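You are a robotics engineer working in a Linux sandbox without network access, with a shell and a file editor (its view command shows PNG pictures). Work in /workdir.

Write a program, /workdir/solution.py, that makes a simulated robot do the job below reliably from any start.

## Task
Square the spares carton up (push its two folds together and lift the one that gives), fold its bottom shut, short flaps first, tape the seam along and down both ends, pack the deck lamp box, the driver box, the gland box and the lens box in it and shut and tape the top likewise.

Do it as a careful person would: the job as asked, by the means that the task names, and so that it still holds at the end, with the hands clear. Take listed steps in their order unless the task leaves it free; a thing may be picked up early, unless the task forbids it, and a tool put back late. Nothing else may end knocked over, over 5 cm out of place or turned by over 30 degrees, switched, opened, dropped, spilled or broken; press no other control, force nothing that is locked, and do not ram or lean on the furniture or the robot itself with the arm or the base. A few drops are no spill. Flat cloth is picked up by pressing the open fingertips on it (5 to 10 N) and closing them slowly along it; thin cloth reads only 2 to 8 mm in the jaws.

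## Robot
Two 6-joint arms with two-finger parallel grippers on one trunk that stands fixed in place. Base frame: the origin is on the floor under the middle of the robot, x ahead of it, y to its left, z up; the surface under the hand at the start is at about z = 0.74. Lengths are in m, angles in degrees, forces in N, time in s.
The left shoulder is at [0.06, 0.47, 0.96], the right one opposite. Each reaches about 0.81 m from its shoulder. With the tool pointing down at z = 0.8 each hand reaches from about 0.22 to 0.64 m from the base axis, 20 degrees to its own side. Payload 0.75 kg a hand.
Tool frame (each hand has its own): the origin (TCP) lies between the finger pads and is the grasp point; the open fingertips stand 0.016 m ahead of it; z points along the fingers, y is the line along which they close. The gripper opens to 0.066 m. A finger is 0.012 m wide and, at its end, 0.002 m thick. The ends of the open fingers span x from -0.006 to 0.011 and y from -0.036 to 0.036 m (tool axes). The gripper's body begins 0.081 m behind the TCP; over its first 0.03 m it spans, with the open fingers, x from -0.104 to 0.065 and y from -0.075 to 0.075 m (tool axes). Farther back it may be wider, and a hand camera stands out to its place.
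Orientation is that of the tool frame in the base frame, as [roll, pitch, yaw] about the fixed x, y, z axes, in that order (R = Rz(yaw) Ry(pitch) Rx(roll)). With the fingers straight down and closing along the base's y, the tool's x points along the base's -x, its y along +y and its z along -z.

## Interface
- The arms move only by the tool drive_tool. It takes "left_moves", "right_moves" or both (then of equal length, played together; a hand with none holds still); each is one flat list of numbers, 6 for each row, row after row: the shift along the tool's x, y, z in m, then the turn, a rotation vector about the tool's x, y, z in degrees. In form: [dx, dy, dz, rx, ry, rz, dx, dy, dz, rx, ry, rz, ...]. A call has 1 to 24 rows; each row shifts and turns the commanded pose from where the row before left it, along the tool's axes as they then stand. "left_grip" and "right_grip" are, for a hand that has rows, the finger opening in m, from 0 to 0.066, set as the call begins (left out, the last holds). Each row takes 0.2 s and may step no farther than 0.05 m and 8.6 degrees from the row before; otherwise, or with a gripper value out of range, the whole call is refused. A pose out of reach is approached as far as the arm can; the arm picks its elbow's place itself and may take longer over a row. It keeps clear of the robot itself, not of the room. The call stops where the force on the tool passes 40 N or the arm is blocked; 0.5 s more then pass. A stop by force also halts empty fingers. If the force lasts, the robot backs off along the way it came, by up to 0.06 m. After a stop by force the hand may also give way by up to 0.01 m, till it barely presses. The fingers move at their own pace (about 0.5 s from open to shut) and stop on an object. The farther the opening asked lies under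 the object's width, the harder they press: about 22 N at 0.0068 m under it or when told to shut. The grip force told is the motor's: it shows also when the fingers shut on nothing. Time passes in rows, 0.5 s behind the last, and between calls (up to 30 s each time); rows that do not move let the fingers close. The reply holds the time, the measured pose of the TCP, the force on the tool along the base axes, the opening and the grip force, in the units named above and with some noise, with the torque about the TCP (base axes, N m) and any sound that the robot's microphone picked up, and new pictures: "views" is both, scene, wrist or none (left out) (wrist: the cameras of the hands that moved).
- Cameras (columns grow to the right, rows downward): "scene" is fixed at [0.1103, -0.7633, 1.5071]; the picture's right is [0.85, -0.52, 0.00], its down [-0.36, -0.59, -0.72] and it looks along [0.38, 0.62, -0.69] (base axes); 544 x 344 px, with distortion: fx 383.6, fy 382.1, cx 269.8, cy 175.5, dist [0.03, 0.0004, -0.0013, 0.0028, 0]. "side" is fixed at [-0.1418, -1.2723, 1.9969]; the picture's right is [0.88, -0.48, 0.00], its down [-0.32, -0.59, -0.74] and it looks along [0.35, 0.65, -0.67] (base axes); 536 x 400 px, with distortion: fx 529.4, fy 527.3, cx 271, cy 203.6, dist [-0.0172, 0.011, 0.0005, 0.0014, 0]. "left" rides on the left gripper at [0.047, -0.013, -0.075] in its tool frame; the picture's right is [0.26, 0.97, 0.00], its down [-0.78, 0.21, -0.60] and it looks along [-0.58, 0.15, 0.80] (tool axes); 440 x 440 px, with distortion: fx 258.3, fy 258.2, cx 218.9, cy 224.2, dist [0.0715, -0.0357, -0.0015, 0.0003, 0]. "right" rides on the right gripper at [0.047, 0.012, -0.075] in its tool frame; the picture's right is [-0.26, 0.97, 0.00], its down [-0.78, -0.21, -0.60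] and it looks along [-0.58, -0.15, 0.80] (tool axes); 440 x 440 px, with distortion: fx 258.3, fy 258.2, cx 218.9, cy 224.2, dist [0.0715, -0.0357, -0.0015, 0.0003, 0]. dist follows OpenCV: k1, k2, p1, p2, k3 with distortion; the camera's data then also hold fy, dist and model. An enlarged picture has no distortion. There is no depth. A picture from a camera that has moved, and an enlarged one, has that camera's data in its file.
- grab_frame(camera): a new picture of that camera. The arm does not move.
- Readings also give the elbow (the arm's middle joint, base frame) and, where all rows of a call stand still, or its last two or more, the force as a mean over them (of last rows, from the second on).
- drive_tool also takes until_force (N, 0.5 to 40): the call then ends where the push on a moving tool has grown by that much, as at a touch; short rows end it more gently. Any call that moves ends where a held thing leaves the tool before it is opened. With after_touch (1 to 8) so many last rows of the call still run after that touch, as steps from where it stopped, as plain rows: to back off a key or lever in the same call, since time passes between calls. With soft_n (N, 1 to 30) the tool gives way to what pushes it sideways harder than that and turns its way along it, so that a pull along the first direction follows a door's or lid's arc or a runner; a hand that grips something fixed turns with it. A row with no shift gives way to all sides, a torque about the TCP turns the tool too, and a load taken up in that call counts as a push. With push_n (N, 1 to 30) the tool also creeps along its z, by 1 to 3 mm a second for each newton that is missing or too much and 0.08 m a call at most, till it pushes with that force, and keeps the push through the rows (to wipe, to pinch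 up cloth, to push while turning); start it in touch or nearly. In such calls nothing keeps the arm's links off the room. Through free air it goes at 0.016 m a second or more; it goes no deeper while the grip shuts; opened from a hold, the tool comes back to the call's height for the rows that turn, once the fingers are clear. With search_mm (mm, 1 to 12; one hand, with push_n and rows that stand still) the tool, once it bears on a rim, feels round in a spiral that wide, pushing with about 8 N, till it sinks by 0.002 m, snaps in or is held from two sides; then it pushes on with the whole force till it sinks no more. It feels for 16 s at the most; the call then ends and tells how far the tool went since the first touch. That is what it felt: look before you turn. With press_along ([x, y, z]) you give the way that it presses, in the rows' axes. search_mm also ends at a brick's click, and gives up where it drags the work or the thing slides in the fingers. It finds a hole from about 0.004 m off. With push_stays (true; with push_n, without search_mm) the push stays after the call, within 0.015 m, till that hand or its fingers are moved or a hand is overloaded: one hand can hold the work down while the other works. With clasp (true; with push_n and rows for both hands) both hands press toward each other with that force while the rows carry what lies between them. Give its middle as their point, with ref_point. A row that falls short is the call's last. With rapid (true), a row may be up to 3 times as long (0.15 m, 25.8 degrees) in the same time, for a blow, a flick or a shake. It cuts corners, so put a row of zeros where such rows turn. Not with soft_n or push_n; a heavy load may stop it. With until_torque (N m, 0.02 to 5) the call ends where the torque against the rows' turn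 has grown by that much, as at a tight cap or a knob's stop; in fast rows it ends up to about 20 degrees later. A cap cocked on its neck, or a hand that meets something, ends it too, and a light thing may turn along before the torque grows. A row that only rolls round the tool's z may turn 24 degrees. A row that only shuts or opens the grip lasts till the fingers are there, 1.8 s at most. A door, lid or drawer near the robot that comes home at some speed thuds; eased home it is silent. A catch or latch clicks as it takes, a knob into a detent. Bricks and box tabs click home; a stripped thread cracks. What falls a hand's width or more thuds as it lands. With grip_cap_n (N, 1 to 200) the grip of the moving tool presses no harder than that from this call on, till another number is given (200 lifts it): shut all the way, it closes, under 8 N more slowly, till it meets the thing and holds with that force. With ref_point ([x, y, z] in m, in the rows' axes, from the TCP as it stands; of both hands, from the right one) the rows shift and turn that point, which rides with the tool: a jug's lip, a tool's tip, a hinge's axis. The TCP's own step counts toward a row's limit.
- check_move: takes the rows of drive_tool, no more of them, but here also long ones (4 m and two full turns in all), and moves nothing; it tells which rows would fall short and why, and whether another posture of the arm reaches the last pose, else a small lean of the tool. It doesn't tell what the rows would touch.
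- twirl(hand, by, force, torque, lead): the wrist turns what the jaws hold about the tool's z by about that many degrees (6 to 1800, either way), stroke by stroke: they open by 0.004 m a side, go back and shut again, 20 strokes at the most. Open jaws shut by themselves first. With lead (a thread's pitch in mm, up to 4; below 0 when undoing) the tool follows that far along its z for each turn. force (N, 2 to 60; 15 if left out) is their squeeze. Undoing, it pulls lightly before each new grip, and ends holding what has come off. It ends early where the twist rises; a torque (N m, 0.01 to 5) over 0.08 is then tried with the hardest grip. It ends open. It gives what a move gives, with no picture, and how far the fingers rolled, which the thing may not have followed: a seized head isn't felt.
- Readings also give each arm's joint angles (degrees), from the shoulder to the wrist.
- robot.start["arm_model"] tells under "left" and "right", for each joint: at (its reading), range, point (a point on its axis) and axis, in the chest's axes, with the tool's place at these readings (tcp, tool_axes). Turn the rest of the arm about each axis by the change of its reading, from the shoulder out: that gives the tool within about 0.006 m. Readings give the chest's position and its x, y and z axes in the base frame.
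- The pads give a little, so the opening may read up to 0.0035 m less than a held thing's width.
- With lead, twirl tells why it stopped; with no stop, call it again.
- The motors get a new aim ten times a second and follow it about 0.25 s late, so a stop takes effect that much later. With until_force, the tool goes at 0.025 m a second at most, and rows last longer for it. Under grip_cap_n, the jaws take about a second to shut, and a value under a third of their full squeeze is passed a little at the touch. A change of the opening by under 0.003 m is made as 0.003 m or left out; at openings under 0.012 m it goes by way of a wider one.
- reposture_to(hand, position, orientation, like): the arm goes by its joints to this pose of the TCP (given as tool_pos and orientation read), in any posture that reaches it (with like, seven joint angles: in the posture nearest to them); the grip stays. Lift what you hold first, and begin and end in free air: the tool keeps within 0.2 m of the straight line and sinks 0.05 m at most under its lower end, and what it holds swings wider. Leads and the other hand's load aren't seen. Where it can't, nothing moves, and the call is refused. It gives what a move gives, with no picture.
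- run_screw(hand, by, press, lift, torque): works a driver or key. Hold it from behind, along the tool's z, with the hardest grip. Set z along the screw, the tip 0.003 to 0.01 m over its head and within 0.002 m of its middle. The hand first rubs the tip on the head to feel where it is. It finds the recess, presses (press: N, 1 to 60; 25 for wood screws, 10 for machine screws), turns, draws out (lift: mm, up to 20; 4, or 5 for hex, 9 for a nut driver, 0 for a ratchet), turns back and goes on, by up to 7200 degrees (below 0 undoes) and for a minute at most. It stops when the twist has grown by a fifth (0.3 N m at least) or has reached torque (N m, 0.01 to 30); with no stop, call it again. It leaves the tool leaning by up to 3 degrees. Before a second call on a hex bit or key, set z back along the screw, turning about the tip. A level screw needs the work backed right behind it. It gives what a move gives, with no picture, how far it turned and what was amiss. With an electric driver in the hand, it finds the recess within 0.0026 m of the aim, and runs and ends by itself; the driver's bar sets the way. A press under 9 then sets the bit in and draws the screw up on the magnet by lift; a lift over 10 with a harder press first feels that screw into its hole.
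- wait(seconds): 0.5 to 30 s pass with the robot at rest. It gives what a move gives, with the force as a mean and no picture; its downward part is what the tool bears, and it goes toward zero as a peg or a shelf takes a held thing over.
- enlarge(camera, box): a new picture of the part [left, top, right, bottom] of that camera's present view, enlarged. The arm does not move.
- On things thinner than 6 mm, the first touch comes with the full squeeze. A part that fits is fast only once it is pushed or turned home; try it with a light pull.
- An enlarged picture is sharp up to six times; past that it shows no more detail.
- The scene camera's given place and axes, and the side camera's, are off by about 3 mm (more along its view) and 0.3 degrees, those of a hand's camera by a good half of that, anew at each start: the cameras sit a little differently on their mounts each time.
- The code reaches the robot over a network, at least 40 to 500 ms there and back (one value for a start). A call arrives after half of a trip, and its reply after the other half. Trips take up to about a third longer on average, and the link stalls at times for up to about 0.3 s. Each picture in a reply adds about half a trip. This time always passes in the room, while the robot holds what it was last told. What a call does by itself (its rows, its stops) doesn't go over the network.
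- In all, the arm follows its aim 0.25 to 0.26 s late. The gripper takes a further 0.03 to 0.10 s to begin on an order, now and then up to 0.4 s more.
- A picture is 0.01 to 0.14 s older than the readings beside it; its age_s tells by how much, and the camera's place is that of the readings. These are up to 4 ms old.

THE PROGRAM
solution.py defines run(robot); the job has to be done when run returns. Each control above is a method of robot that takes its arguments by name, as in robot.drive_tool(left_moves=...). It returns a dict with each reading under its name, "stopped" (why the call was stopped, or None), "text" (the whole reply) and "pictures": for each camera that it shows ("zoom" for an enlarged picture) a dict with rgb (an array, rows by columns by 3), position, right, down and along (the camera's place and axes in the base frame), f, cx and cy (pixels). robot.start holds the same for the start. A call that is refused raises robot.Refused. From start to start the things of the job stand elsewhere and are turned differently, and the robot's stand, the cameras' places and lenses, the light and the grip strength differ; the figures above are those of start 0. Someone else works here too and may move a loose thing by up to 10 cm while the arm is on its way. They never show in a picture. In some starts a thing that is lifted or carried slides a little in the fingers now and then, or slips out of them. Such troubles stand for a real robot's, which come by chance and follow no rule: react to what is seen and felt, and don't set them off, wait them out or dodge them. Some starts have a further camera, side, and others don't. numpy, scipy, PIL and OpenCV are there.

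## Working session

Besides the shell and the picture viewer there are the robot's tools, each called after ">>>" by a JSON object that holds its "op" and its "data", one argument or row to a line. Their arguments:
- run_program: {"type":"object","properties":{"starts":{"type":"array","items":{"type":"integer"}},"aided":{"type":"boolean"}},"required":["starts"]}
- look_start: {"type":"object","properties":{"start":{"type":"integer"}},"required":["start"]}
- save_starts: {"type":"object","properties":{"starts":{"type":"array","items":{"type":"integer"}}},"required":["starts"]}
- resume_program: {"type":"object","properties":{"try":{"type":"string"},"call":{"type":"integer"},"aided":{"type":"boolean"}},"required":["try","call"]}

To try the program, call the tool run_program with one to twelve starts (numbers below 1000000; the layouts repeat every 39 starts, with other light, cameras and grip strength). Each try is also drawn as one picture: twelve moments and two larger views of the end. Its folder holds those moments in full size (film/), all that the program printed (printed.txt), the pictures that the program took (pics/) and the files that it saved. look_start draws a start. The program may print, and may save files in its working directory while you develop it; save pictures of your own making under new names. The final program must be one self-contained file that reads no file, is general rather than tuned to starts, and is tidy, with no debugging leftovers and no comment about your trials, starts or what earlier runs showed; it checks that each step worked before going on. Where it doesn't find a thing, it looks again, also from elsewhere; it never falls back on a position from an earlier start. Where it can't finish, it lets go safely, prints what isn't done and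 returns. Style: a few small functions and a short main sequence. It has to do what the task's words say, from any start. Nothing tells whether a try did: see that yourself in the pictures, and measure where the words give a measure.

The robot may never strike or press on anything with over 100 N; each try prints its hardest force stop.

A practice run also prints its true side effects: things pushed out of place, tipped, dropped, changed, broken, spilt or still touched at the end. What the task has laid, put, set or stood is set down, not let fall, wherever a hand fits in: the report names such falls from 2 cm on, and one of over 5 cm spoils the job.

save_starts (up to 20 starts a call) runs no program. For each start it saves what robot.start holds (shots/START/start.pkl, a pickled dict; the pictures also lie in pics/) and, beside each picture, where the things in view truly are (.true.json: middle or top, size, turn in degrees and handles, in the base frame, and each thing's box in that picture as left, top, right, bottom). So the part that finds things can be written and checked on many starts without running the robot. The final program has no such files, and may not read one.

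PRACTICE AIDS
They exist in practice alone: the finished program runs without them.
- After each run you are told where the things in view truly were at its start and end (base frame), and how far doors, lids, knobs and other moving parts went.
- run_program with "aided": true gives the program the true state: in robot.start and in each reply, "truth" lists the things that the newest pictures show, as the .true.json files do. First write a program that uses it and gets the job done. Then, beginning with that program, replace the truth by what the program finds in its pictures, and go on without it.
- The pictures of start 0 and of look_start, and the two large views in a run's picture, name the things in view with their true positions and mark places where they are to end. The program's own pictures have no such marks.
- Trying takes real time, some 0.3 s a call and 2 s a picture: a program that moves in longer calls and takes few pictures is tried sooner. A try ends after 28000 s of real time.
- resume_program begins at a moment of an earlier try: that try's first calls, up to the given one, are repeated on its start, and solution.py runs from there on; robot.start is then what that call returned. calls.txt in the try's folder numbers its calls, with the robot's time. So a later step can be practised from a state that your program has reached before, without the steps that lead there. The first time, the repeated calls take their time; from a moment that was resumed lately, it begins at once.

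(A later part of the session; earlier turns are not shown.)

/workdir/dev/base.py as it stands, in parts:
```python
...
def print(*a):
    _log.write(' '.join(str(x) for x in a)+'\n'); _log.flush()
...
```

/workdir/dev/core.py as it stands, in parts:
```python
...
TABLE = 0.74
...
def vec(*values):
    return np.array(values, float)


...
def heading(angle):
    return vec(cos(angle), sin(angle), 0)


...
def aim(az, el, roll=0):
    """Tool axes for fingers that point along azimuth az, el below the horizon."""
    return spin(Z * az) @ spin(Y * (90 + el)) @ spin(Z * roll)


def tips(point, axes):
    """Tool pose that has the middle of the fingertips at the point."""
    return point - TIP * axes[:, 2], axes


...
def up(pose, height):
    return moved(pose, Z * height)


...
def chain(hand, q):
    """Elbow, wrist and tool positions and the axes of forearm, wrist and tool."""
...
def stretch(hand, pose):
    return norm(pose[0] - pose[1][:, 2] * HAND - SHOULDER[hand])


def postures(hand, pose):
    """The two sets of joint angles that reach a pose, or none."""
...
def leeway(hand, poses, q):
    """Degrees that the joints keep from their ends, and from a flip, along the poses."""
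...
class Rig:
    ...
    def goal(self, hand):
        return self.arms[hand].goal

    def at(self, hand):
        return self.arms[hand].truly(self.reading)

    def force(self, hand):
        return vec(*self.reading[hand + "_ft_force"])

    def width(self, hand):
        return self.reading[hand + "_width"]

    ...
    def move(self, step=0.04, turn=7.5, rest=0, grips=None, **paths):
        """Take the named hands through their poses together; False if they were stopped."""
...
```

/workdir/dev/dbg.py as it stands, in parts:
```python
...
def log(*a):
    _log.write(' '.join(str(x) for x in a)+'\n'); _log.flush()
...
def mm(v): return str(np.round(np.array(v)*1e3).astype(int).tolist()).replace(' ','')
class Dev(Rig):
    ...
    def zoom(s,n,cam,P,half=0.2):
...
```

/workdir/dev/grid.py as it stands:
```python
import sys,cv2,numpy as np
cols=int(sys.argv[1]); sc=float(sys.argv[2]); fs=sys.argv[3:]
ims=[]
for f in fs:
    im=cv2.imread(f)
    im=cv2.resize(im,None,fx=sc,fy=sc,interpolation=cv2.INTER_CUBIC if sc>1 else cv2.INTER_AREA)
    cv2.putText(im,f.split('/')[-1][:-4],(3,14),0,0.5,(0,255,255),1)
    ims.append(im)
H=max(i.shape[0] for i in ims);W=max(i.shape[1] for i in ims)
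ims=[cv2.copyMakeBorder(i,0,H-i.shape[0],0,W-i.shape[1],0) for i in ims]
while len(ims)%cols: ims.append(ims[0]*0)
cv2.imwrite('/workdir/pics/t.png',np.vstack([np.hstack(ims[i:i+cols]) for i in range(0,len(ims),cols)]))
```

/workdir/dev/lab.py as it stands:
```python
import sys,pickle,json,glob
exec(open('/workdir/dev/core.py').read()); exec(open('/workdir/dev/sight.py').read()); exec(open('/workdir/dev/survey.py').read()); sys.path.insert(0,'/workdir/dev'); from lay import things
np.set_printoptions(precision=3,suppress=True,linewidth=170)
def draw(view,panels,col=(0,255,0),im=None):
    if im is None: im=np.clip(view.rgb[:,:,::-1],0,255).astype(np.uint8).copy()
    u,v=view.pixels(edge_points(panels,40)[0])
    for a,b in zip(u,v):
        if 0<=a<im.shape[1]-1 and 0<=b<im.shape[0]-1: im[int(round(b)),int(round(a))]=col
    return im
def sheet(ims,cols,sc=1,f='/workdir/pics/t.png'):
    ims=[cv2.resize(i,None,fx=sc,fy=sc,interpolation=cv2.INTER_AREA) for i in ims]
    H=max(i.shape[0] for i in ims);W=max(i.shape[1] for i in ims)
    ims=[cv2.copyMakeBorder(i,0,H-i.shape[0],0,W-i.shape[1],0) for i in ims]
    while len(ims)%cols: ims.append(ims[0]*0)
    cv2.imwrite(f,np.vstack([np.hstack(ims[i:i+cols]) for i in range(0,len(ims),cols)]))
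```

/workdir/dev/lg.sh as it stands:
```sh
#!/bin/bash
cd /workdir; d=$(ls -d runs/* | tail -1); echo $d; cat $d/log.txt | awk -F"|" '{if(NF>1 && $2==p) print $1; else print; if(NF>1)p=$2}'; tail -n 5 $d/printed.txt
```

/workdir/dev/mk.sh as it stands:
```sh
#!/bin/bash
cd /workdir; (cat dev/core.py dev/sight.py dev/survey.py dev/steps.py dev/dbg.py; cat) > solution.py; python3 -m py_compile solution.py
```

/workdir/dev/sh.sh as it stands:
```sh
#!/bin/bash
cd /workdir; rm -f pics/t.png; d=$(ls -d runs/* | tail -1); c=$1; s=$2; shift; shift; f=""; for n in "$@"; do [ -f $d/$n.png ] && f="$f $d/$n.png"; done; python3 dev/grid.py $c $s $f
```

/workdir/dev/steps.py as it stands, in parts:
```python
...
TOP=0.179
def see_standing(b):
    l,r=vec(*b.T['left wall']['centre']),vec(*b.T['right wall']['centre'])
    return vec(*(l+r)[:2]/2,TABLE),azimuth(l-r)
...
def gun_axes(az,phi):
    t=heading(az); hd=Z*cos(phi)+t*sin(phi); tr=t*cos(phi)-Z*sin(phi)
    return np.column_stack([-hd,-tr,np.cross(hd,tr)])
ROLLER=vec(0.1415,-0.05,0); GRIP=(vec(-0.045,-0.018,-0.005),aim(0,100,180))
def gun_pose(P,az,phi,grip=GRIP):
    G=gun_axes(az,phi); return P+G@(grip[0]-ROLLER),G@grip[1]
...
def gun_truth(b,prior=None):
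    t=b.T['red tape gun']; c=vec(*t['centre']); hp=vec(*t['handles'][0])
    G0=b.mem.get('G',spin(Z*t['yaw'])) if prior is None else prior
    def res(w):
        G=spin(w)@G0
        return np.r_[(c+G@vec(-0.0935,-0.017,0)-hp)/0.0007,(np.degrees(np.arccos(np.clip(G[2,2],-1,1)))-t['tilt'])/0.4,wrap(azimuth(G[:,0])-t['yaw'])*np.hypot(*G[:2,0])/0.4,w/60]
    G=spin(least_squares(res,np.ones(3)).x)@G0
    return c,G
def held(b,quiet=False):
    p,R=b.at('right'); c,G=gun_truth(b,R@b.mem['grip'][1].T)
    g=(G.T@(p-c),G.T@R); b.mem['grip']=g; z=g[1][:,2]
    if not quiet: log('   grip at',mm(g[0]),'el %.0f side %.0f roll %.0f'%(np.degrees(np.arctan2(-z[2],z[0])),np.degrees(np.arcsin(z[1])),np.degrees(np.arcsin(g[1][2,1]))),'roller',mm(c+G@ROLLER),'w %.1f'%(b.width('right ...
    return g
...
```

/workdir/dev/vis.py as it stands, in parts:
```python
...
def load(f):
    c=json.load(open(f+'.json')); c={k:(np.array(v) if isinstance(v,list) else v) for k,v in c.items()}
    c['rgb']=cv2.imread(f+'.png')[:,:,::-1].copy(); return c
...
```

```bash
cd /workdir; dev/lg.sh; dev/sh.sh 3 0.8 a b c
```

```text
runs/050_start10
resumed 0.0000 ../049_start10/hist.pkl call 167
== bring_gun after call 167 t 336.8
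[ 19.622  -0.514 115.376 -32.906 -25.562  29.646] [-22.84    2.076 106.943  -2.802  75.202 147.976]
#168 R[369,-610,1059] e[0,0,-2] F[1,0,-7] w22  | bbf 47 fbf 45 lbf 92 rbf 93 rw 88 c[0.336,-0.1,0.866] y-57 t90
#169 R[575,-440,1071] e[39,-190,-53] F[0,0,-2] w22  
[  6.9  -1.2 108.5 -25.1  11.5  67.7] [ 19.622  -0.514 115.376 -32.906 -25.562  29.646]
#170 R[539,-250,1119] e[3,0,-5] F[1,1,-1] w22  
[ 21.1  -0.7 116.3 -37.1 -28.6  30.9] [ 19.622  -0.514 115.376 -32.906 -25.562  29.646]
   grip at [-41,-22,-8] el 81 side 2 roll -2 roller [531,-219,937] w 21.7 32.0 [0.01, 0.16, -0.1]
#171 R[535,-245,1095] e[2,0,-7] F[7,1,-5] w22  
   grip at [-42,-22,-8] el 80 side 2 roll -2 roller [513,-226,912] w 21.7 32.2 [0.18, -0.08, 0.08]
== hold after call 171 t 347.4
#181 L[360,8,934] e[6,-6,26] F[0,-1,16]  | bbf 90 fbf 90 lbf 92 rbf 93 rw 88 c[0.336,-0.1,0.866] y-56 t90
== tape_test after call 181 t 359.6
#182 R[546,-265,1016] e[0,1,-2] F[1,0,-2] w22  
   grip at [-39,-21,-8] el 81 side 1 roll -1 roller [481,-185,865] w 21.7 32.5 [-0.12, 0.06, -0.13]
#184 R[532,-244,1016] e[2,-3,0] F[8,0,-7] w22  
#185 R[529,-241,1015] e[3,-5,-1] F[7,-2,-7] w22  
#186 R[530,-241,1049] e[3,-5,-2] F[2,-2,-8] w22  | bbf 90 fbf 90 lbf 92 lw 88 rbf 93 c[0.336,-0.1,0.866] y-56 t90
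#188 R[524,-230,1078] e[4,-5,-2] F[2,-4,-7] w22  
   ! heard: rip
#189 R[502,-196,1104] e[1,-1,4] F[0,0,-8] w22  
#190 R[476,-155,1112] e[2,-1,8] F[-2,-4,1] w22  
   ! heard: rip, rip
#191 R[443,-106,1114] e[2,0,8] F[-1,-4,0] w22  
   ! heard: rip
#192 R[397,-37,1113] e[1,0,7] F[-1,-5,0] w22  
   grip at [-41,-23,-10] el 80 side 2 roll -2 roller [404,-63,930] w 21.7 31.2 [-0.12, 0.13, 0.15]
```

View /workdir/pics/t.png

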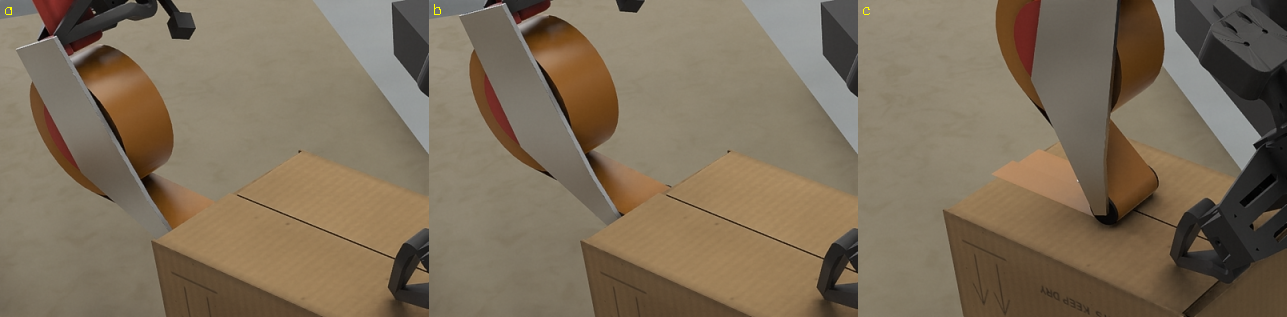

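```bash
cd /workdir; ls runs/050_start10 runs/050_start10/film; cat runs/050_start10/calls.txt | tail -15; python3 -c "
import cv2
im=cv2.imread('runs/050_start10/c.png'); print(im.shape); cv2.imwrite('pics/t.png',cv2.resize(im,None,fx=1.8,fy=1.8))"; cat runs/050_start10/printed.txt | tail
```

```text
runs/050_start10:
a.json
a.png
b.json
b.png
c.json
c.png
calls.txt
film
film.png
hist.pkl
log.txt
pics
printed.txt
solution.py

runs/050_start10/film:
00_334s.png
01_334s.png
02_352s.png
03_352s.png
04_352s.png
05_352s.png
06_371s.png
07_371s.png
08_371s.png
09_371s.png
10_376s.png
11_376s.png
178 357.9 s drive_tool
179 358.8 s drive_tool
180 359.6 s drive_tool
181 361.8 s drive_tool
182 361.8 s enlarge
183 363.3 s drive_tool
184 364.3 s drive_tool
185 365.9 s drive_tool
186 365.9 s enlarge
187 367.3 s drive_tool
188 369.1 s drive_tool
189 371.1 s drive_tool
190 373.3 s drive_tool
191 376.1 s drive_tool
192 376.1 s enlarge
(396, 536, 3)
```

View /workdir/pics/t.png

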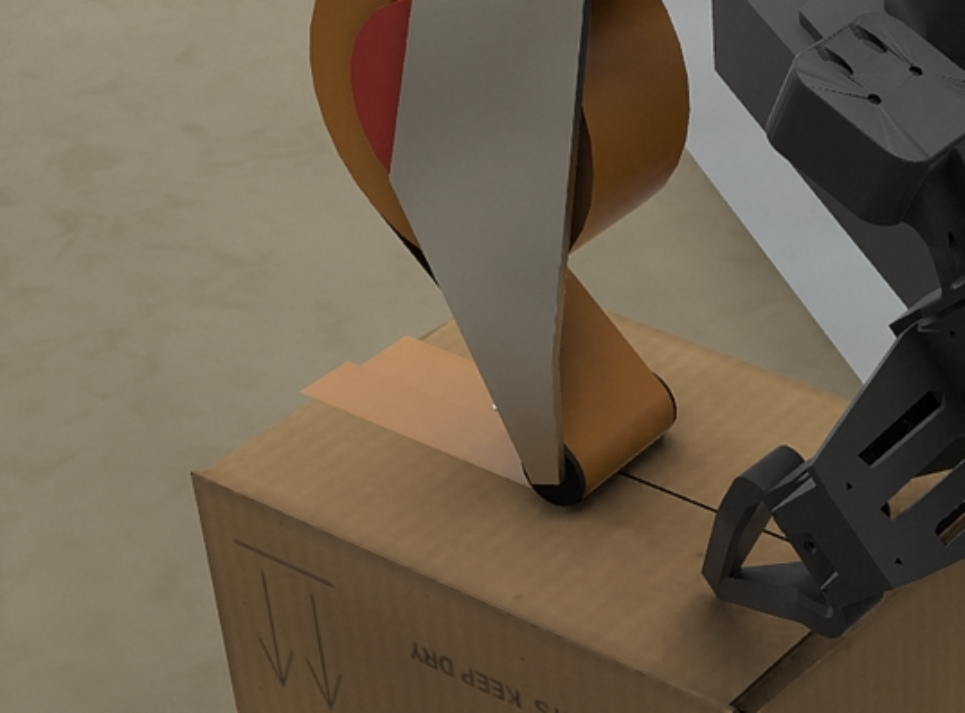

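View /workdir/runs/050_start10/film.png

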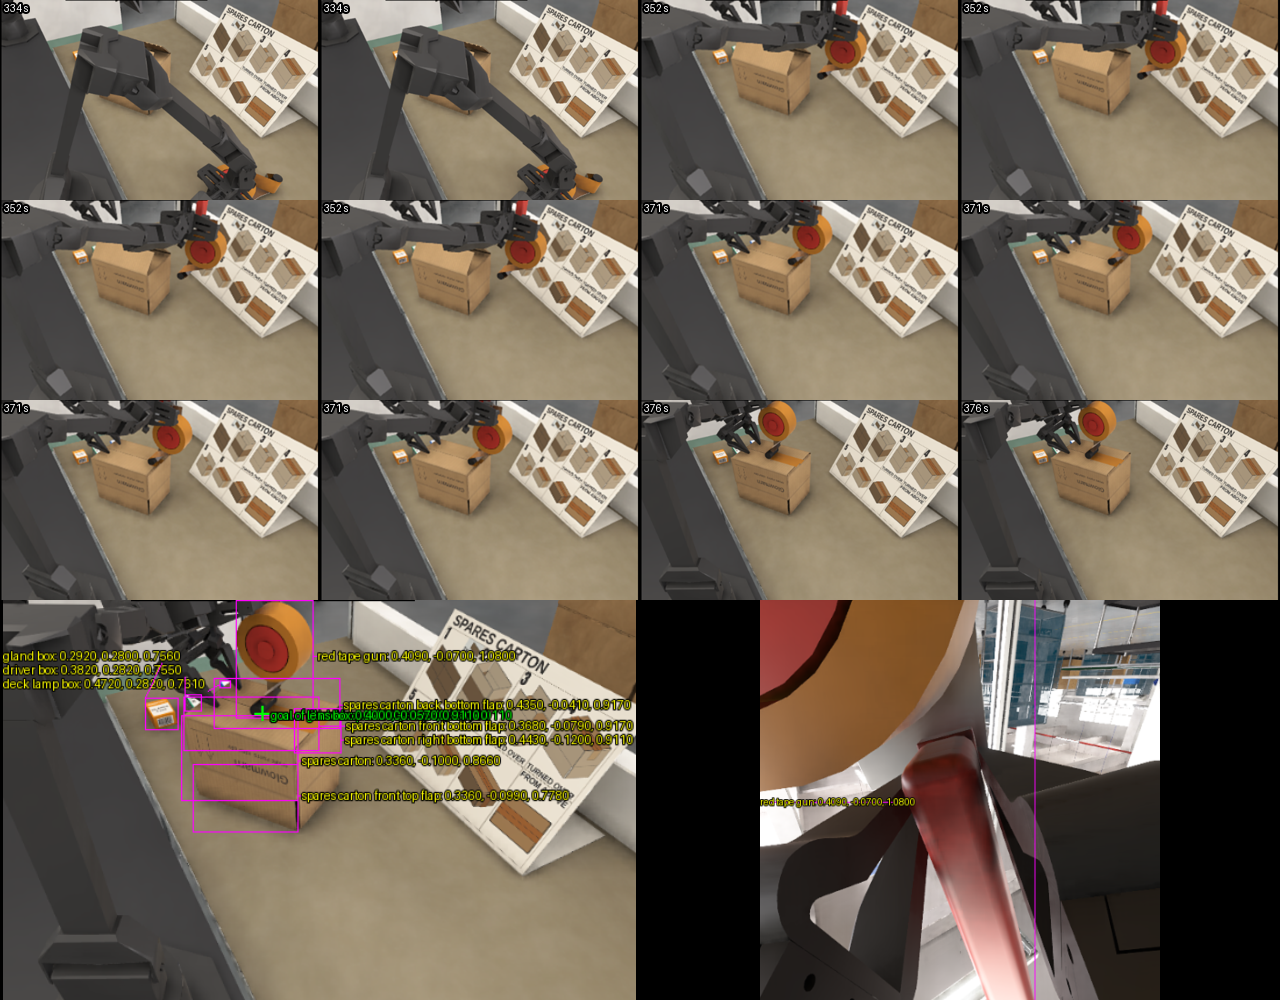

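```bash
cd /workdir; cat >> dev/steps.py <<'E'
def roller(b):
    p,R=b.at('right'); c,G=gun_truth(b,R@b.mem['grip'][1].T); C,az=see_standing(b); t=heading(az); d=c+G@ROLLER-C
    hd=-G[:,0]
    log('      roller s %.0f side %.0f z %.0f phi %.0f'%(d@t*1e3,d@heading(az-90)*1e3,(d[2]-TOP)*1e3,np.degrees(np.arctan2(hd@t,hd[2]))),'F',mm(vec(b.force('right')@t,b.force('right')[2])/1e3))
def tape_test(b):
    c,az=see_standing(b); t=heading(az); b.quiet=True
    def go(a,z,phi,**k): b.move(right=gun_pose(c+t*a+Z*(TOP+z),az,phi,b.mem['grip']),**{'step':0.008,'turn':4,**k}); log('go',b.n,a,z,phi); roller(b)
    for phi in (-25,-45):
        go(-0.15,-0.055,phi,step=0.02); held(b)
        go(-0.125,-0.055,phi)
        go(-0.115,-0.055,phi)
        go(-0.105,-0.055,phi)
        go(-0.095,-0.055,phi)
        go(-0.095,-0.02,phi); b.zoom('a' if phi==-25 else 'b','scene',c-t*0.12+Z*0.15,0.12)
        go(-0.125,-0.02,phi)
    b.zoom('c','scene',c-t*0.12+Z*0.15,0.12)
E
echo "def run(robot): stages(robot,tape_test)" | dev/mk.sh
cat > /tmp/a.py <<'E'
exec(open('/workdir/dev/lab.py').read()); exec(open('/workdir/dev/steps.py').read())
H=pickle.load(open('/workdir/runs/050_start10/hist.pkl','rb')); e=[x for x in H if x['n']==181][-1]
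g=e['mem']['grip']; c=vec(0.40,-0.058,TABLE); az=123; t=heading(az)
for phi in (-25,-45,-60,-75,-90):
    p=gun_pose(c-t*0.125+Z*(TOP-0.055),az,phi,g); print(phi,p[0],stretch('right',p),postures('right',p))
E
python3 /tmp/a.py
```

```text
-25 [ 0.53  -0.244  1.018] 0.3424398656063919 [array([  19.579,    8.336,  122.4  ,  150.661,   34.101, -133.269]), array([ 19.579,   8.336, 122.4  , -29.339, -34.101,  46.731])]
-45 [ 0.556 -0.284  0.974] 0.3503065029674143 [array([  10.29 ,   17.858,  120.586,  139.425,   46.893, -109.361]), array([ 10.29 ,  17.858, 120.586, -40.575, -46.893,  70.639])]
-60 [ 0.569 -0.303  0.932] 0.36044210966090284 [array([  5.865,  26.952, 118.219, 136.637,  56.173, -96.952]), array([  5.865,  26.952, 118.219, -43.363, -56.173,  83.048])]
-75 [ 0.575 -0.313  0.885] 0.37318179352809705 [array([  3.575,  36.844, 115.191, 136.328,  64.574, -86.354]), array([  3.575,  36.844, 115.191, -43.672, -64.574,  93.646])]
-90 [ 0.574 -0.312  0.836] 0.38744823146976565 [array([  3.332,  46.887, 111.723, 137.854,  72.105, -76.322]), array([  3.332,  46.887, 111.723, -42.146, -72.105, 103.678])]
```

>>> {"op": "resume_program", "data": {
  "try": "050_start10",
  "call": 180,
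  "aided": true
}}

```text
start 10: the program ran to its end; ended at 378 s after 18 calls; force stops 0; side effects: wj carton back bottom is still touched; wj carton front bottom is still touched; wj gun is still touched; picture: runs/051_start10/film.png
truly, at the start (base frame, m): spares carton middle [0.38, -0.175, 0.742], turned -90.0 degrees; deck lamp box middle [0.283, 0.039, 0.761], turned -50.0 degrees; spares carton inside top [0.335, -0.175, 0.818], turned -90.0 degrees; driver box middle [0.468, 0.174, 0.755], turned -34.0 degrees; gland box middle [0.332, 0.234, 0.756], turned 122.0 degrees; lens box middle [0.59, 0.064, 0.753], turned 79.0 degrees; spares carton left bottom flap middle [0.295, -0.14, 0.748], turned to 0.0 degrees (shut 90.0, open 0.0); spares carton left wall middle [0.38, -0.14, 0.748], turned to 2.0 degrees (shut 90.0, open 0.0); spares carton front bottom flap middle [0.291, -0.175, 0.742], turned to 0.0 degrees (shut 90.0, open 0.0); spares carton left top flap middle [0.465, -0.14, 0.748], turned to 0.0 degrees (shut 90.0, open 0.0); spares carton back bottom flap middle [0.291, -0.325, 0.751], turned to 0.0 degrees (shut 90.0, open 0.0); spares carton front top flap middle [0.469, -0.175, 0.742], turned to 0.0 degrees (shut 90.0, open 0.0); spares carton back wall middle [0.38, -0.325, 0.751], turned to 178.0 degrees (shut 90.0, open 0.0); spares carton right bottom flap middle [0.295, -0.36, 0.744], turned to -0.0 degrees (shut 90.0, open 0.0); spares carton right wall middle [0.38, -0.36, 0.744], turned to 2.0 degrees (shut 90.0, open 0.0); spares carton back top flap middle [0.469, -0.325, 0.751], turned to 0.0 degrees (shut 90.0, open 0.0)
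truly, at the end (base frame, m): spares carton middle [0.336, -0.099, 0.866], turned -56.0 degrees; deck lamp box middle [0.472, 0.282, 0.761], turned -90.0 degrees; driver box middle [0.382, 0.282, 0.755], turned -91.0 degrees; gland box middle [0.292, 0.28, 0.756], turned 0.0 degrees; lens box middle [0.59, 0.064, 0.753], turned 79.0 degrees; spares carton left bottom flap middle [0.36, 0.001, 0.912], turned to 92.3 degrees (shut 90.0, open 0.0); red tape gun middle [0.545, -0.277, 0.959], turned 124.0 degrees; spares carton left wall middle [0.34, 0.034, 0.866], turned to 87.7 degrees (shut 90.0, open 0.0); spares carton front bottom flap middle [0.368, -0.078, 0.917], turned to 90.4 degrees (shut 90.0, open 0.0); spares carton back bottom flap middle [0.435, -0.041, 0.917], turned to 90.4 degrees (shut 90.0, open 0.0); spares carton back wall middle [0.467, -0.019, 0.866], turned to 92.3 degrees (shut 90.0, open 0.0); spares carton right bottom flap middle [0.443, -0.12, 0.911], turned to 92.6 degrees (shut 90.0, open 0.0); spares carton left top flap middle [0.34, 0.034, 0.781], turned to -0.0 degrees (shut 90.0, open 0.0); spares carton back top flap middle [0.466, -0.02, 0.778], turned to 1.6 degrees (shut 90.0, open 0.0); spares carton front top flap middle [0.336, -0.099, 0.778], turned to 1.0 degrees (shut 90.0, open 0.0); spares carton right wall middle [0.463, -0.153, 0.866], turned to 87.7 degrees (shut 90.0, open 0.0)
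truly, parts that move: spares carton left bottom flap turns from 90 (shut) to 0 (open) degrees: 0 at the start, 0 to 92.3 on the way, 92.3 at the end; spares carton left wall turns from 90 (shut) to 0 (open) degrees: 2 at the start, 2 to 87.8 on the way, 87.7 at the end; spares carton front bottom flap turns from 90 (shut) to 0 (open) degrees: 0 at the start, 0 to 90.4 on the way, 90.4 at the end; spares carton left top flap turns from 90 (shut) to 0 (open) degrees: 0 at the start, 0 to 0 on the way, -0 at the end; spares carton back bottom flap turns from 90 (shut) to 0 (open) degrees: 0 at the start, 0 to 90.4 on the way, 90.4 at the end; spares carton front top flap turns from 90 (shut) to 0 (open) degrees: 0 at the start, 0 to 1.1 on the way, 1 at the end; spares carton back wall turns from 90 (shut) to 0 (open) degrees: 178 at the start, 92.2 to 178 on the way, 92.3 at the end; spares carton right bottom flap turns from 90 (shut) to 0 (open) degrees: -0 at the start, -0 to 92.6 on the way, 92.6 at the end
```

```bash
cd /workdir; dev/lg.sh; dev/sh.sh 3 0.8 a b c
```

```text
runs/051_start10
resumed 0.0007 ../050_start10/hist.pkl call 181
== tape_test after call 181 t 359.6
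go 182 -0.15 -0.055 -25
      roller s -149 side -1 z -55 phi -25 F [0,-2]
   grip at [-39,-20,-7] el 80 side 1 roll -1 roller [483,-184,864] w 21.7 32.4 [-0.12, 0.04, -0.07]
go 183 -0.125 -0.055 -25
      roller s -128 side -2 z -56 phi -24 F [-1,-7]
go 184 -0.115 -0.055 -25
      roller s -127 side 1 z -60 phi -23 F [-5,-8]
go 185 -0.105 -0.055 -25
      roller s -126 side 1 z -62 phi -21 F [-7,-6]
go 186 -0.095 -0.055 -25
      roller s -126 side 1 z -68 phi -17 F [-7,-4]
   ! heard: rip
go 187 -0.095 -0.02 -25
      roller s -126 side -2 z -36 phi -17 F [-6,-10]
go 190 -0.125 -0.02 -25
      roller s -128 side 8 z -27 phi -23 F [2,-4]
go 191 -0.15 -0.055 -45
      roller s -151 side 8 z -62 phi -43 F [3,-2]
   grip at [-40,-19,-7] el 78 side -0 roll 0 roller [492,-181,857] w 22.0 31.3 [-0.18, 0.02, -0.11]
go 192 -0.125 -0.055 -45
      roller s -126 side 1 z -56 phi -45 F [-4,-7]
go 193 -0.115 -0.055 -45
      roller s -126 side -1 z -58 phi -44 F [-6,-7]
go 194 -0.105 -0.055 -45
      roller s -127 side -0 z -61 phi -42 F [-10,-6]
go 195 -0.095 -0.055 -45
      roller s -127 side -5 z -74 phi -37 F [-9,-8]
   ! heard: rip
go 196 -0.095 -0.02 -45
      roller s -127 side -10 z -47 phi -35 F [-5,-9]
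go 198 -0.125 -0.02 -45
      roller s -128 side -2 z -29 phi -43 F [3,-3]
```

View /workdir/pics/t.png

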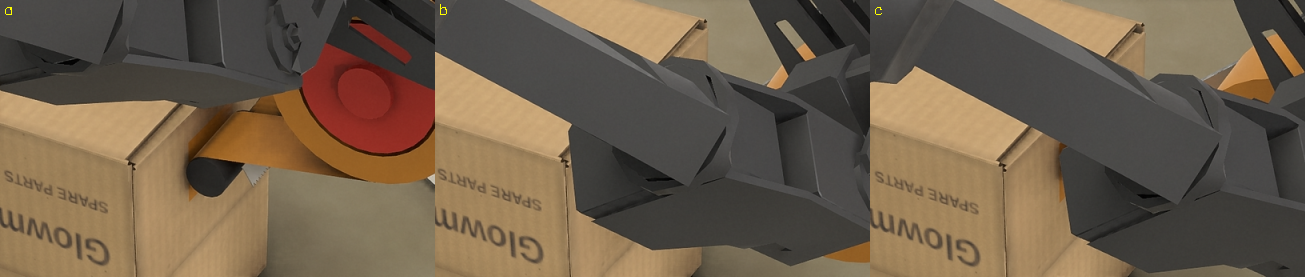

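```bash
cd /workdir; cat >> dev/steps.py <<'E'
def side_hold(c,az,z,s=0.04,side=0.058): return tips(c+heading(az)*s+heading(az-90)*side+Z*(TOP+z),aim(az+180-50,45,90))
def tape_a(b):
    c,az=see_standing(b); t=heading(az); b.quiet=True
    def go(a,z,phi,**k): b.move(right=gun_pose(c+t*a+Z*(TOP+z),az,phi,b.mem['grip']),**{'step':0.008,'turn':4,**k}); log('go',b.n,a,z,phi); roller(b)
    go(-0.15,-0.05,-45,step=0.02); held(b)
    go(-0.103,-0.05,-45); go(-0.103,0.0,-40); go(-0.108,0.006,-20); go(-0.09,0.002,0); go(-0.01,0.002,0)
    b.zoom('a','scene',c-t*0.08+Z*0.15,0.16)
    b.quiet=False
    b.move(left=[up(b.goal('left'),0.04),side_hold(c,az,0.04,0.07,0.07),side_hold(c,az,0.02)],grips={'left':0.0})
    b.move(left=side_hold(c,az,-0.02),step=0.01)
    b.zoom('b','side',c+Z*0.2,0.2)
def tape_b(b):
    c,az=see_standing(b); t=heading(az); b.quiet=True
    def go(a,z,phi,**k): b.move(right=gun_pose(c+t*a+Z*(TOP+z),az,phi,b.mem['grip']),**{'step':0.008,'turn':4,**k}); log('go',b.n,a,z,phi); roller(b)
    go(0.06,0.002,15); go(0.105,0.002,30); go(0.122,0.004,45); go(0.128,-0.008,55); go(0.112,-0.02,62); go(0.104,-0.035,65); go(0.104,-0.07,65)
    b.zoom('c','side',c+t*0.12+Z*0.2,0.2)
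def tape_c(b):
    c,az=see_standing(b); t=heading(az); b.quiet=True
    def go(a,z,phi,**k): b.move(right=gun_pose(c+t*a+Z*(TOP+z),az,phi,b.mem['grip']),**{'step':0.008,'turn':4,**k}); log('go',b.n,a,z,phi); roller(b)
    go(0.104,-0.068,52); go(0.106,-0.066,42); go(0.108,-0.064,34); go(0.112,-0.06,26)
    b.zoom('d','side',c+t*0.12+Z*0.2,0.2)
    go(0.135,-0.06,26); go(0.16,-0.06,26)
    b.zoom('e','side',c+t*0.12+Z*0.2,0.2)
E
echo "def run(robot): stages(robot,tape_a,tape_b,tape_c)" | dev/mk.sh
cat > /tmp/a.py <<'E'
exec(open('/workdir/dev/lab.py').read()); exec(open('/workdir/dev/steps.py').read())
H=pickle.load(open('/workdir/runs/050_start10/hist.pkl','rb')); e=[x for x in H if x['n']==181][-1]
g=e['mem']['grip']; c=vec(0.40,-0.058,TABLE); az=123; t=heading(az)
A=e['arms']
print(A['left']['q'],leeway('left',[A['left']['goal'],side_hold(c,az,0.04,0.07,0.07),side_hold(c,az,-0.02)],A['left']['q']),postures('left',side_hold(c,az,0)))
print(chain('left',postures('left',side_hold(c,az,0))[0])[:3])
for s,z,phi in ((0.06,0.002,15),(0.122,0,45),(0.104,-0.035,65),(0.104,-0.07,65),(0.112,-0.06,26)):
    p=gun_pose(c+t*s+Z*(TOP+z),az,phi,g); print(phi,p[0],stretch('right',p),postures('right',p),c+t*s+Z*(TOP+z)+gun_axes(az,phi)@(vec(-0.1535,-0.018,0)-ROLLER))
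E
python3 /tmp/a.py
```

```text
[ 57.433  19.55  105.796  -3.236   9.672   3.733] -5.346459821445393 [array([  37.613,   38.222,   68.7  ,   47.614,   63.642, -177.931]), array([  37.613,   38.222,   68.7  , -132.386,  -63.642,    2.069])]
(array([0.244, 0.328, 1.159]), array([0.471, 0.153, 1.072]), array([0.43 , 0.018, 0.93 ]))
15 [0.362 0.014 1.105] 0.44687734258462414 [array([ 71.57 ,  13.434,  96.177, -97.774,  42.6  ,  92.997]), array([ 71.57 ,  13.434,  96.177,  82.226, -42.6  , -87.003])] [0.343 0.03  1.214]
45 [0.28  0.141 1.068] 0.5447601564269571 [array([ 85.709,  39.436,  63.134, -90.3  ,  60.463,  55.054]), array([  85.709,   39.436,   63.134,   89.7  ,  -60.463, -124.946])] [0.232 0.2   1.15 ]
65 [0.266 0.163 0.986] 0.5560225185466028 [array([ 87.688,  51.91 ,  58.031, -96.457,  65.127,  44.876]), array([  87.688,   51.91 ,   58.031,   83.543,  -65.127, -135.124])] [0.205 0.242 1.038]
65 [0.266 0.163 0.951] 0.5548637341605117 [array([ 87.688,  55.247,  58.579, -98.224,  65.623,  49.117]), array([  87.688,   55.247,   58.579,   81.776,  -65.623, -130.883])] [0.205 0.242 1.003]
26 [0.315 0.087 1.036] 0.4849287618682227 [array([ 80.366,  29.906,  84.893, -98.417,  53.323,  87.775]), array([ 80.366,  29.906,  84.893,  81.583, -53.323, -92.225])] [0.284 0.12  1.138]
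```

```bash
cd /workdir; sed -i 's/aim(az+180-50,45,90))/aim(az+180-50,45,0))/' dev/steps.py; python3 /tmp/a.py | head -1; echo "def run(robot): stages(robot,tape_a,tape_b,tape_c)" | dev/mk.sh
```

```text
[ 57.433  19.55  105.796  -3.236   9.672   3.733] 3.3085607835987787 [array([ 37.613,  38.222,  68.7  ,  47.614,  63.642, -87.931]), array([  37.613,   38.222,   68.7  , -132.386,  -63.642,   92.069])]
```

>>> {"op": "resume_program", "data": {
  "try": "050_start10",
  "call": 180,
  "aided": true
}}

```text
start 10: the program ran to its end; ended at 403 s after 27 calls; force stops 0; side effects: wj carton back bottom is still touched; wj gun is still touched; picture: runs/052_start10/film.png
truly, at the start (base frame, m): spares carton middle [0.38, -0.175, 0.742], turned -90.0 degrees; deck lamp box middle [0.283, 0.039, 0.761], turned -50.0 degrees; spares carton inside top [0.335, -0.175, 0.818], turned -90.0 degrees; driver box middle [0.468, 0.174, 0.755], turned -34.0 degrees; gland box middle [0.332, 0.234, 0.756], turned 122.0 degrees; lens box middle [0.59, 0.064, 0.753], turned 79.0 degrees; spares carton left bottom flap middle [0.295, -0.14, 0.748], turned to 0.0 degrees (shut 90.0, open 0.0); spares carton left wall middle [0.38, -0.14, 0.748], turned to 2.0 degrees (shut 90.0, open 0.0); spares carton front bottom flap middle [0.291, -0.175, 0.742], turned to 0.0 degrees (shut 90.0, open 0.0); spares carton left top flap middle [0.465, -0.14, 0.748], turned to 0.0 degrees (shut 90.0, open 0.0); spares carton back bottom flap middle [0.291, -0.325, 0.751], turned to 0.0 degrees (shut 90.0, open 0.0); spares carton front top flap middle [0.469, -0.175, 0.742], turned to 0.0 degrees (shut 90.0, open 0.0); spares carton back wall middle [0.38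, -0.325, 0.751], turned to 178.0 degrees (shut 90.0, open 0.0); spares carton right bottom flap middle [0.295, -0.36, 0.744], turned to -0.0 degrees (shut 90.0, open 0.0); spares carton right wall middle [0.38, -0.36, 0.744], turned to 2.0 degrees (shut 90.0, open 0.0); spares carton back top flap middle [0.469, -0.325, 0.751], turned to 0.0 degrees (shut 90.0, open 0.0)
truly, at the end (base frame, m): spares carton middle [0.332, -0.091, 0.866], turned -57.0 degrees; deck lamp box middle [0.472, 0.282, 0.761], turned -90.0 degrees; spares carton inside top [0.396, -0.049, 0.911], turned -57.0 degrees; driver box middle [0.382, 0.282, 0.755], turned -91.0 degrees; gland box middle [0.292, 0.28, 0.756], turned 0.0 degrees; lens box middle [0.59, 0.064, 0.753], turned 79.0 degrees; spares carton back bottom flap middle [0.429, -0.028, 0.917], turned to 90.5 degrees (shut 90.0, open 0.0); red tape gun middle [0.311, 0.082, 1.054], turned -56.0 degrees; spares carton back wall middle [0.461, -0.007, 0.866], turned to 90.1 degrees (shut 90.0, open 0.0); spares carton left bottom flap middle [0.356, 0.013, 0.911], turned to 92.9 degrees (shut 90.0, open 0.0); spares carton front bottom flap middle [0.364, -0.07, 0.917], turned to 90.5 degrees (shut 90.0, open 0.0); spares carton right bottom flap middle [0.436, -0.11, 0.911], turned to 92.9 degrees (shut 90.0, open 0.0); spares carton left wall middle [0.335, 0.045, 0.866], turned to 89.9 degrees (shut 90.0, open 0.0); spares carton back top flap middle [0.459, -0.007, 0.778], turned to 1.8 degrees (shut 90.0, open 0.0); spares carton right wall middle [0.457, -0.142, 0.866], turned to 89.9 degrees (shut 90.0, open 0.0); spares carton left top flap middle [0.335, 0.045, 0.781], turned to -0.0 degrees (shut 90.0, open 0.0)
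truly, parts that move: spares carton left bottom flap turns from 90 (shut) to 0 (open) degrees: 0 at the start, 0 to 92.9 on the way, 92.9 at the end; spares carton left wall turns from 90 (shut) to 0 (open) degrees: 2 at the start, 2 to 89.9 on the way, 89.9 at the end; spares carton front bottom flap turns from 90 (shut) to 0 (open) degrees: 0 at the start, 0 to 90.5 on the way, 90.5 at the end; spares carton left top flap turns from 90 (shut) to 0 (open) degrees: 0 at the start, 0 to 0 on the way, -0 at the end; spares carton back bottom flap turns from 90 (shut) to 0 (open) degrees: 0 at the start, 0 to 90.5 on the way, 90.5 at the end; spares carton front top flap turns from 90 (shut) to 0 (open) degrees: 0 at the start, 0 to 1 on the way, 1 at the end; spares carton back wall turns from 90 (shut) to 0 (open) degrees: 178 at the start, 90.1 to 178 on the way, 90.1 at the end; spares carton right bottom flap turns from 90 (shut) to 0 (open) degrees: -0 at the start, -0 to 92.9 on the way, 92.9 at the end
```

```bash
cd /workdir; dev/lg.sh; dev/sh.sh 3 0.8 a b c d e
```

```text
runs/052_start10
resumed 0.0000 ../051_start10/hist.pkl call 181
== tape_a after call 181 t 359.6
go 182 -0.15 -0.05 -45
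      roller s -149 side -2 z -47 phi -45 F [3,-3]
   grip at [-39,-19,-7] el 81 side 1 roll -1 roller [482,-185,872] w 21.7 32.4 [-0.16, -0.02, -0.12]
   ! heard: rip
go 183 -0.103 -0.05 -45
      roller s -125 side 3 z -60 phi -41 F [-9,-6]
   ! heard: rip
go 184 -0.103 0.0 -40
      roller s -126 side 2 z -17 phi -34 F [-5,-9]
go 185 -0.108 0.006 -20
      roller s -126 side 0 z -2 phi -16 F [-2,-7]
go 186 -0.09 0.002 0
      roller s -126 side 4 z -1 phi 7 F [-5,-3]
   ! heard: rip
go 187 -0.01 0.002 0
      roller s -109 side 4 z 8 phi 22 F [-10,1]
#190 L[432,16,952] e[1,0,2] F[-6,4,0] w0  | bbf 90 fbf 90 lbf 93 rbf 93 rw 90 c[0.332,-0.091,0.866] y-57 t90
   ! heard: rip
#191 L[434,11,935] e[2,-5,25] F[3,-1,15] w0  
== tape_b after call 192 t 378.8
   ! heard: rip, rip, rip
go 193 0.06 0.002 15
      roller s 16 side -1 z 11 phi 26 F [-5,0]
   ! heard: rip
go 194 0.105 0.002 30
      roller s 75 side -1 z 11 phi 36 F [-6,-1]
go 195 0.122 0.004 45
      roller s 101 side -2 z 12 phi 49 F [-8,-3]
   ! heard: snap, rip
go 196 0.128 -0.008 55
      roller s 105 side -0 z 11 phi 60 F [-6,0]
   ! heard: rip
go 197 0.112 -0.02 62
      roller s 90 side 0 z 12 phi 69 F [1,6]
go 198 0.104 -0.035 65
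      roller s 78 side 0 z 11 phi 76 F [2,5]
   ! heard: rip
go 199 0.104 -0.07 65
      roller s 68 side -1 z 12 phi 87 F [3,7]
== tape_c after call 200 t 394.1
go 201 0.104 -0.068 52
      roller s 54 side -0 z 12 phi 73 F [8,3]
   ! heard: rip
go 202 0.106 -0.066 42
      roller s 47 side -0 z 11 phi 63 F [7,5]
go 203 0.108 -0.064 34
      roller s 43 side -1 z 11 phi 56 F [7,7]
go 204 0.112 -0.06 26
      roller s 41 side -1 z 11 phi 48 F [5,10]
go 206 0.135 -0.06 26
      roller s 46 side -2 z 12 phi 54 F [-6,10]
   ! heard: rip
go 207 0.16 -0.06 26
      roller s 71 side -1 z 11 phi 54 F [-6,10]
```

View /workdir/pics/t.png

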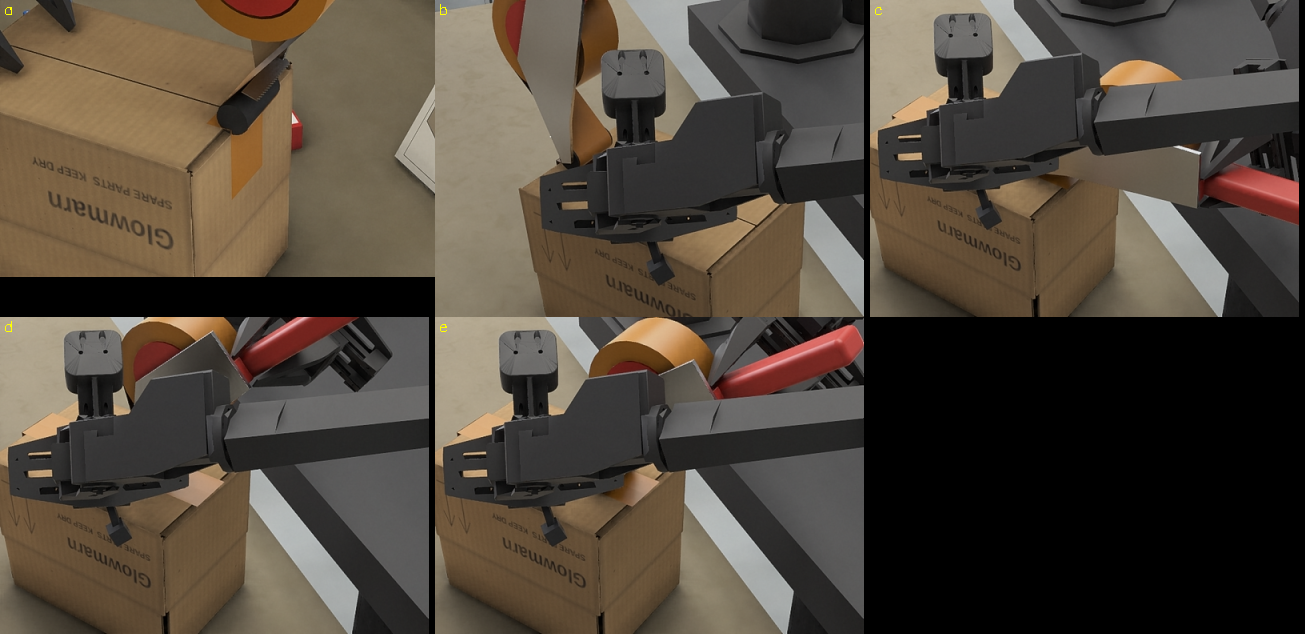

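```bash
cd /workdir; cat >> dev/steps.py <<'E'
def roller(b):
    p,R=b.at('right'); G0=R@b.mem['grip'][1].T; c,G=gun_truth(b,G0); C,az=see_standing(b); t=heading(az); d=c+G@ROLLER-C
    e=p+G0@(ROLLER-b.mem['grip'][0])-C
    ph=lambda G:np.degrees(np.arctan2(-G[:,0]@t,-G[2,0]))
    log('      roller s %.0f side %.0f z %.0f phi %.0f | read s %.0f z %.0f phi %.0f w %.1f'%(d@t*1e3,d@heading(az-90)*1e3,(d[2]-TOP)*1e3,ph(G),e@t*1e3,(e[2]-TOP)*1e3,ph(G0),b.width('right')*1e3),'F',mm(vec(b.force('right')@t,b.force('right')[2])/1e3),'T %.2f'%(vec(*b.reading['right_ft_torque'])@heading(az+90)))
def goer(b):
    c,az=see_standing(b); t=heading(az); b.quiet=True
    def go(a,z,phi,**k): b.move(right=gun_pose(c+t*a+Z*(TOP+z),az,phi,b.mem['grip']),**{'step':0.008,'turn':4,**k}); log('go',b.n,a,z,phi); roller(b)
    return c,az,t,go
def cut_test(b):
    c,az,t,go=goer(b)
    go(-0.02,0.008,0); go(-0.01,0.008,0)
    for phi in (20,35,45,55,65,75): go(-0.01,0.008,phi)
    b.zoom('a','scene',c+Z*0.2,0.14)
    go(-0.01,0.006,0); go(0.05,0.006,0)
    b.zoom('b','scene',c+Z*0.2,0.14)
    for phi in (-15,-25,-35,-45,-55,-65): go(0.05,0.008,phi)
    go(0.06,0.04,-50)
    b.zoom('c','scene',c+Z*0.2,0.14)
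E
echo "def run(robot): stages(robot,cut_test)" | dev/mk.sh
```

```text
(no output)
```

>>> {"op": "resume_program", "data": {
  "try": "052_start10",
  "call": 190,
  "aided": true
}}

```text
start 10: the program ran to its end; ended at 411 s after 21 calls; force stops 0; side effects: wj carton back bottom is still touched; wj gun is still touched; picture: runs/053_start10/film.png
truly, at the start (base frame, m): spares carton middle [0.38, -0.175, 0.742], turned -90.0 degrees; deck lamp box middle [0.283, 0.039, 0.761], turned -50.0 degrees; spares carton inside top [0.335, -0.175, 0.818], turned -90.0 degrees; driver box middle [0.468, 0.174, 0.755], turned -34.0 degrees; gland box middle [0.332, 0.234, 0.756], turned 122.0 degrees; lens box middle [0.59, 0.064, 0.753], turned 79.0 degrees; spares carton left bottom flap middle [0.295, -0.14, 0.748], turned to 0.0 degrees (shut 90.0, open 0.0); spares carton left wall middle [0.38, -0.14, 0.748], turned to 2.0 degrees (shut 90.0, open 0.0); spares carton front bottom flap middle [0.291, -0.175, 0.742], turned to 0.0 degrees (shut 90.0, open 0.0); spares carton left top flap middle [0.465, -0.14, 0.748], turned to 0.0 degrees (shut 90.0, open 0.0); spares carton back bottom flap middle [0.291, -0.325, 0.751], turned to 0.0 degrees (shut 90.0, open 0.0); spares carton front top flap middle [0.469, -0.175, 0.742], turned to 0.0 degrees (shut 90.0, open 0.0); spares carton back wall middle [0.38, -0.325, 0.751], turned to 178.0 degrees (shut 90.0, open 0.0); spares carton right bottom flap middle [0.295, -0.36, 0.744], turned to -0.0 degrees (shut 90.0, open 0.0); spares carton right wall middle [0.38, -0.36, 0.744], turned to 2.0 degrees (shut 90.0, open 0.0); spares carton back top flap middle [0.469, -0.325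, 0.751], turned to 0.0 degrees (shut 90.0, open 0.0)
truly, at the end (base frame, m): spares carton middle [0.33, -0.092, 0.866], turned -57.0 degrees; deck lamp box middle [0.472, 0.282, 0.761], turned -90.0 degrees; spares carton inside top [0.394, -0.05, 0.911], turned -57.0 degrees; driver box middle [0.382, 0.282, 0.755], turned -91.0 degrees; gland box middle [0.292, 0.28, 0.756], turned 0.0 degrees; lens box middle [0.59, 0.064, 0.753], turned 79.0 degrees; spares carton back bottom flap middle [0.426, -0.029, 0.917], turned to 90.5 degrees (shut 90.0, open 0.0); red tape gun middle [0.437, -0.121, 1.012], turned 131.0 degrees; spares carton back wall middle [0.458, -0.008, 0.866], turned to 90.1 degrees (shut 90.0, open 0.0); spares carton left bottom flap middle [0.354, 0.012, 0.911], turned to 92.7 degrees (shut 90.0, open 0.0); spares carton front bottom flap middle [0.362, -0.071, 0.917], turned to 90.5 degrees (shut 90.0, open 0.0); spares carton right bottom flap middle [0.434, -0.112, 0.911], turned to 92.7 degrees (shut 90.0, open 0.0); spares carton left wall middle [0.333, 0.044, 0.866], turned to 89.9 degrees (shut 90.0, open 0.0); spares carton back top flap middle [0.458, -0.008, 0.778], turned to -0.1 degrees (shut 90.0, open 0.0); spares carton right wall middle [0.455, -0.144, 0.866], turned to 89.9 degrees (shut 90.0, open 0.0); spares carton left top flap middle [0.333, 0.044, 0.781], turned to -0.0 degrees (shut 90.0, open 0.0)
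truly, parts that move: spares carton left bottom flap turns from 90 (shut) to 0 (open) degrees: 0 at the start, 0 to 92.7 on the way, 92.7 at the end; spares carton left wall turns from 90 (shut) to 0 (open) degrees: 2 at the start, 2 to 89.9 on the way, 89.9 at the end; spares carton front bottom flap turns from 90 (shut) to 0 (open) degrees: 0 at the start, 0 to 90.5 on the way, 90.5 at the end; spares carton left top flap turns from 90 (shut) to 0 (open) degrees: 0 at the start, 0 to 0 on the way, -0 at the end; spares carton back bottom flap turns from 90 (shut) to 0 (open) degrees: 0 at the start, 0 to 90.5 on the way, 90.5 at the end; spares carton front top flap turns from 90 (shut) to 0 (open) degrees: 0 at the start, 0 to 1 on the way, 1 at the end; spares carton back wall turns from 90 (shut) to 0 (open) degrees: 178 at the start, 90.1 to 178 on the way, 90.1 at the end; spares carton right bottom flap turns from 90 (shut) to 0 (open) degrees: -0 at the start, -0 to 92.7 on the way, 92.7 at the end
```

```bash
cd /workdir; dev/lg.sh; dev/sh.sh 3 0.8 a b c
```

```text
runs/053_start10
resumed 0.0008 ../052_start10/hist.pkl call 192
== cut_test after call 192 t 378.8
go 193 -0.02 0.008 0
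      roller s -64 side -1 z 11 phi 12 | read s -25 z 17 phi 1 w 24.5 F [-2,-3] T 0.16
   ! heard: snap, rip
go 194 -0.01 0.008 0
      roller s -14 side -2 z 11 phi -1 | read s -10 z 16 phi -0 w 21.7 F [-2,0] T -0.12
go 195 -0.01 0.008 20
      roller s -13 side -0 z 11 phi 19 | read s -8 z 15 phi 20 w 21.7 F [-3,1] T -0.11
go 196 -0.01 0.008 35
      roller s -18 side -1 z 11 phi 35 | read s -11 z 15 phi 36 w 21.7 F [-4,1] T 0.05
   ! heard: rip
go 197 -0.01 0.008 45
      roller s -21 side -2 z 13 phi 46 | read s -11 z 15 phi 46 w 21.7 F [-5,0] T 0.03
go 198 -0.01 0.008 55
      roller s -21 side -1 z 12 phi 56 | read s -11 z 14 phi 56 w 21.7 F [-5,-2] T 0.08
go 199 -0.01 0.008 65
      roller s -21 side -3 z 12 phi 66 | read s -10 z 13 phi 66 w 21.7 F [-5,-1] T 0.07
go 200 -0.01 0.008 75
      roller s -20 side -3 z 12 phi 75 | read s -9 z 12 phi 76 w 21.7 F [-5,-1] T -0.04
   ! heard: rip, rip
   ! heard: rip
go 203 -0.01 0.006 0
      roller s -17 side -7 z 11 phi 0 | read s -9 z 16 phi -0 w 21.7 F [2,0] T -0.16
   ! heard: rip
go 204 0.05 0.006 0
      roller s 43 side -7 z 11 phi 1 | read s 50 z 15 phi -0 w 21.7 F [-3,1] T -0.14
go 206 0.05 0.008 -15
      roller s 49 side -8 z 11 phi -15 | read s 54 z 15 phi -16 w 21.7 F [3,-2] T -0.25
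go 207 0.05 0.008 -25
      roller s 50 side -6 z 10 phi -25 | read s 54 z 15 phi -26 w 21.7 F [3,-1] T -0.28
go 208 0.05 0.008 -35
      roller s 53 side -7 z 12 phi -36 | read s 54 z 14 phi -36 w 21.7 F [0,2] T -0.38
go 209 0.05 0.008 -45
      roller s 50 side -4 z 20 phi -45 | read s 51 z 23 phi -46 w 22.0 F [0,8] T -0.07
go 210 0.05 0.008 -55
      roller s 45 side -6 z 45 phi -57 | read s 44 z 45 phi -57 w 22.0 F [-3,17] T -0.23
go 211 0.05 0.008 -65
      roller s 35 side -14 z 66 phi -67 | read s 37 z 65 phi -68 w 22.0 F [-7,26] T -0.23
go 212 0.06 0.04 -50
      roller s 57 side -16 z 40 phi -50 | read s 60 z 39 phi -50 w 21.7 F [-1,-9] T 0.13
```

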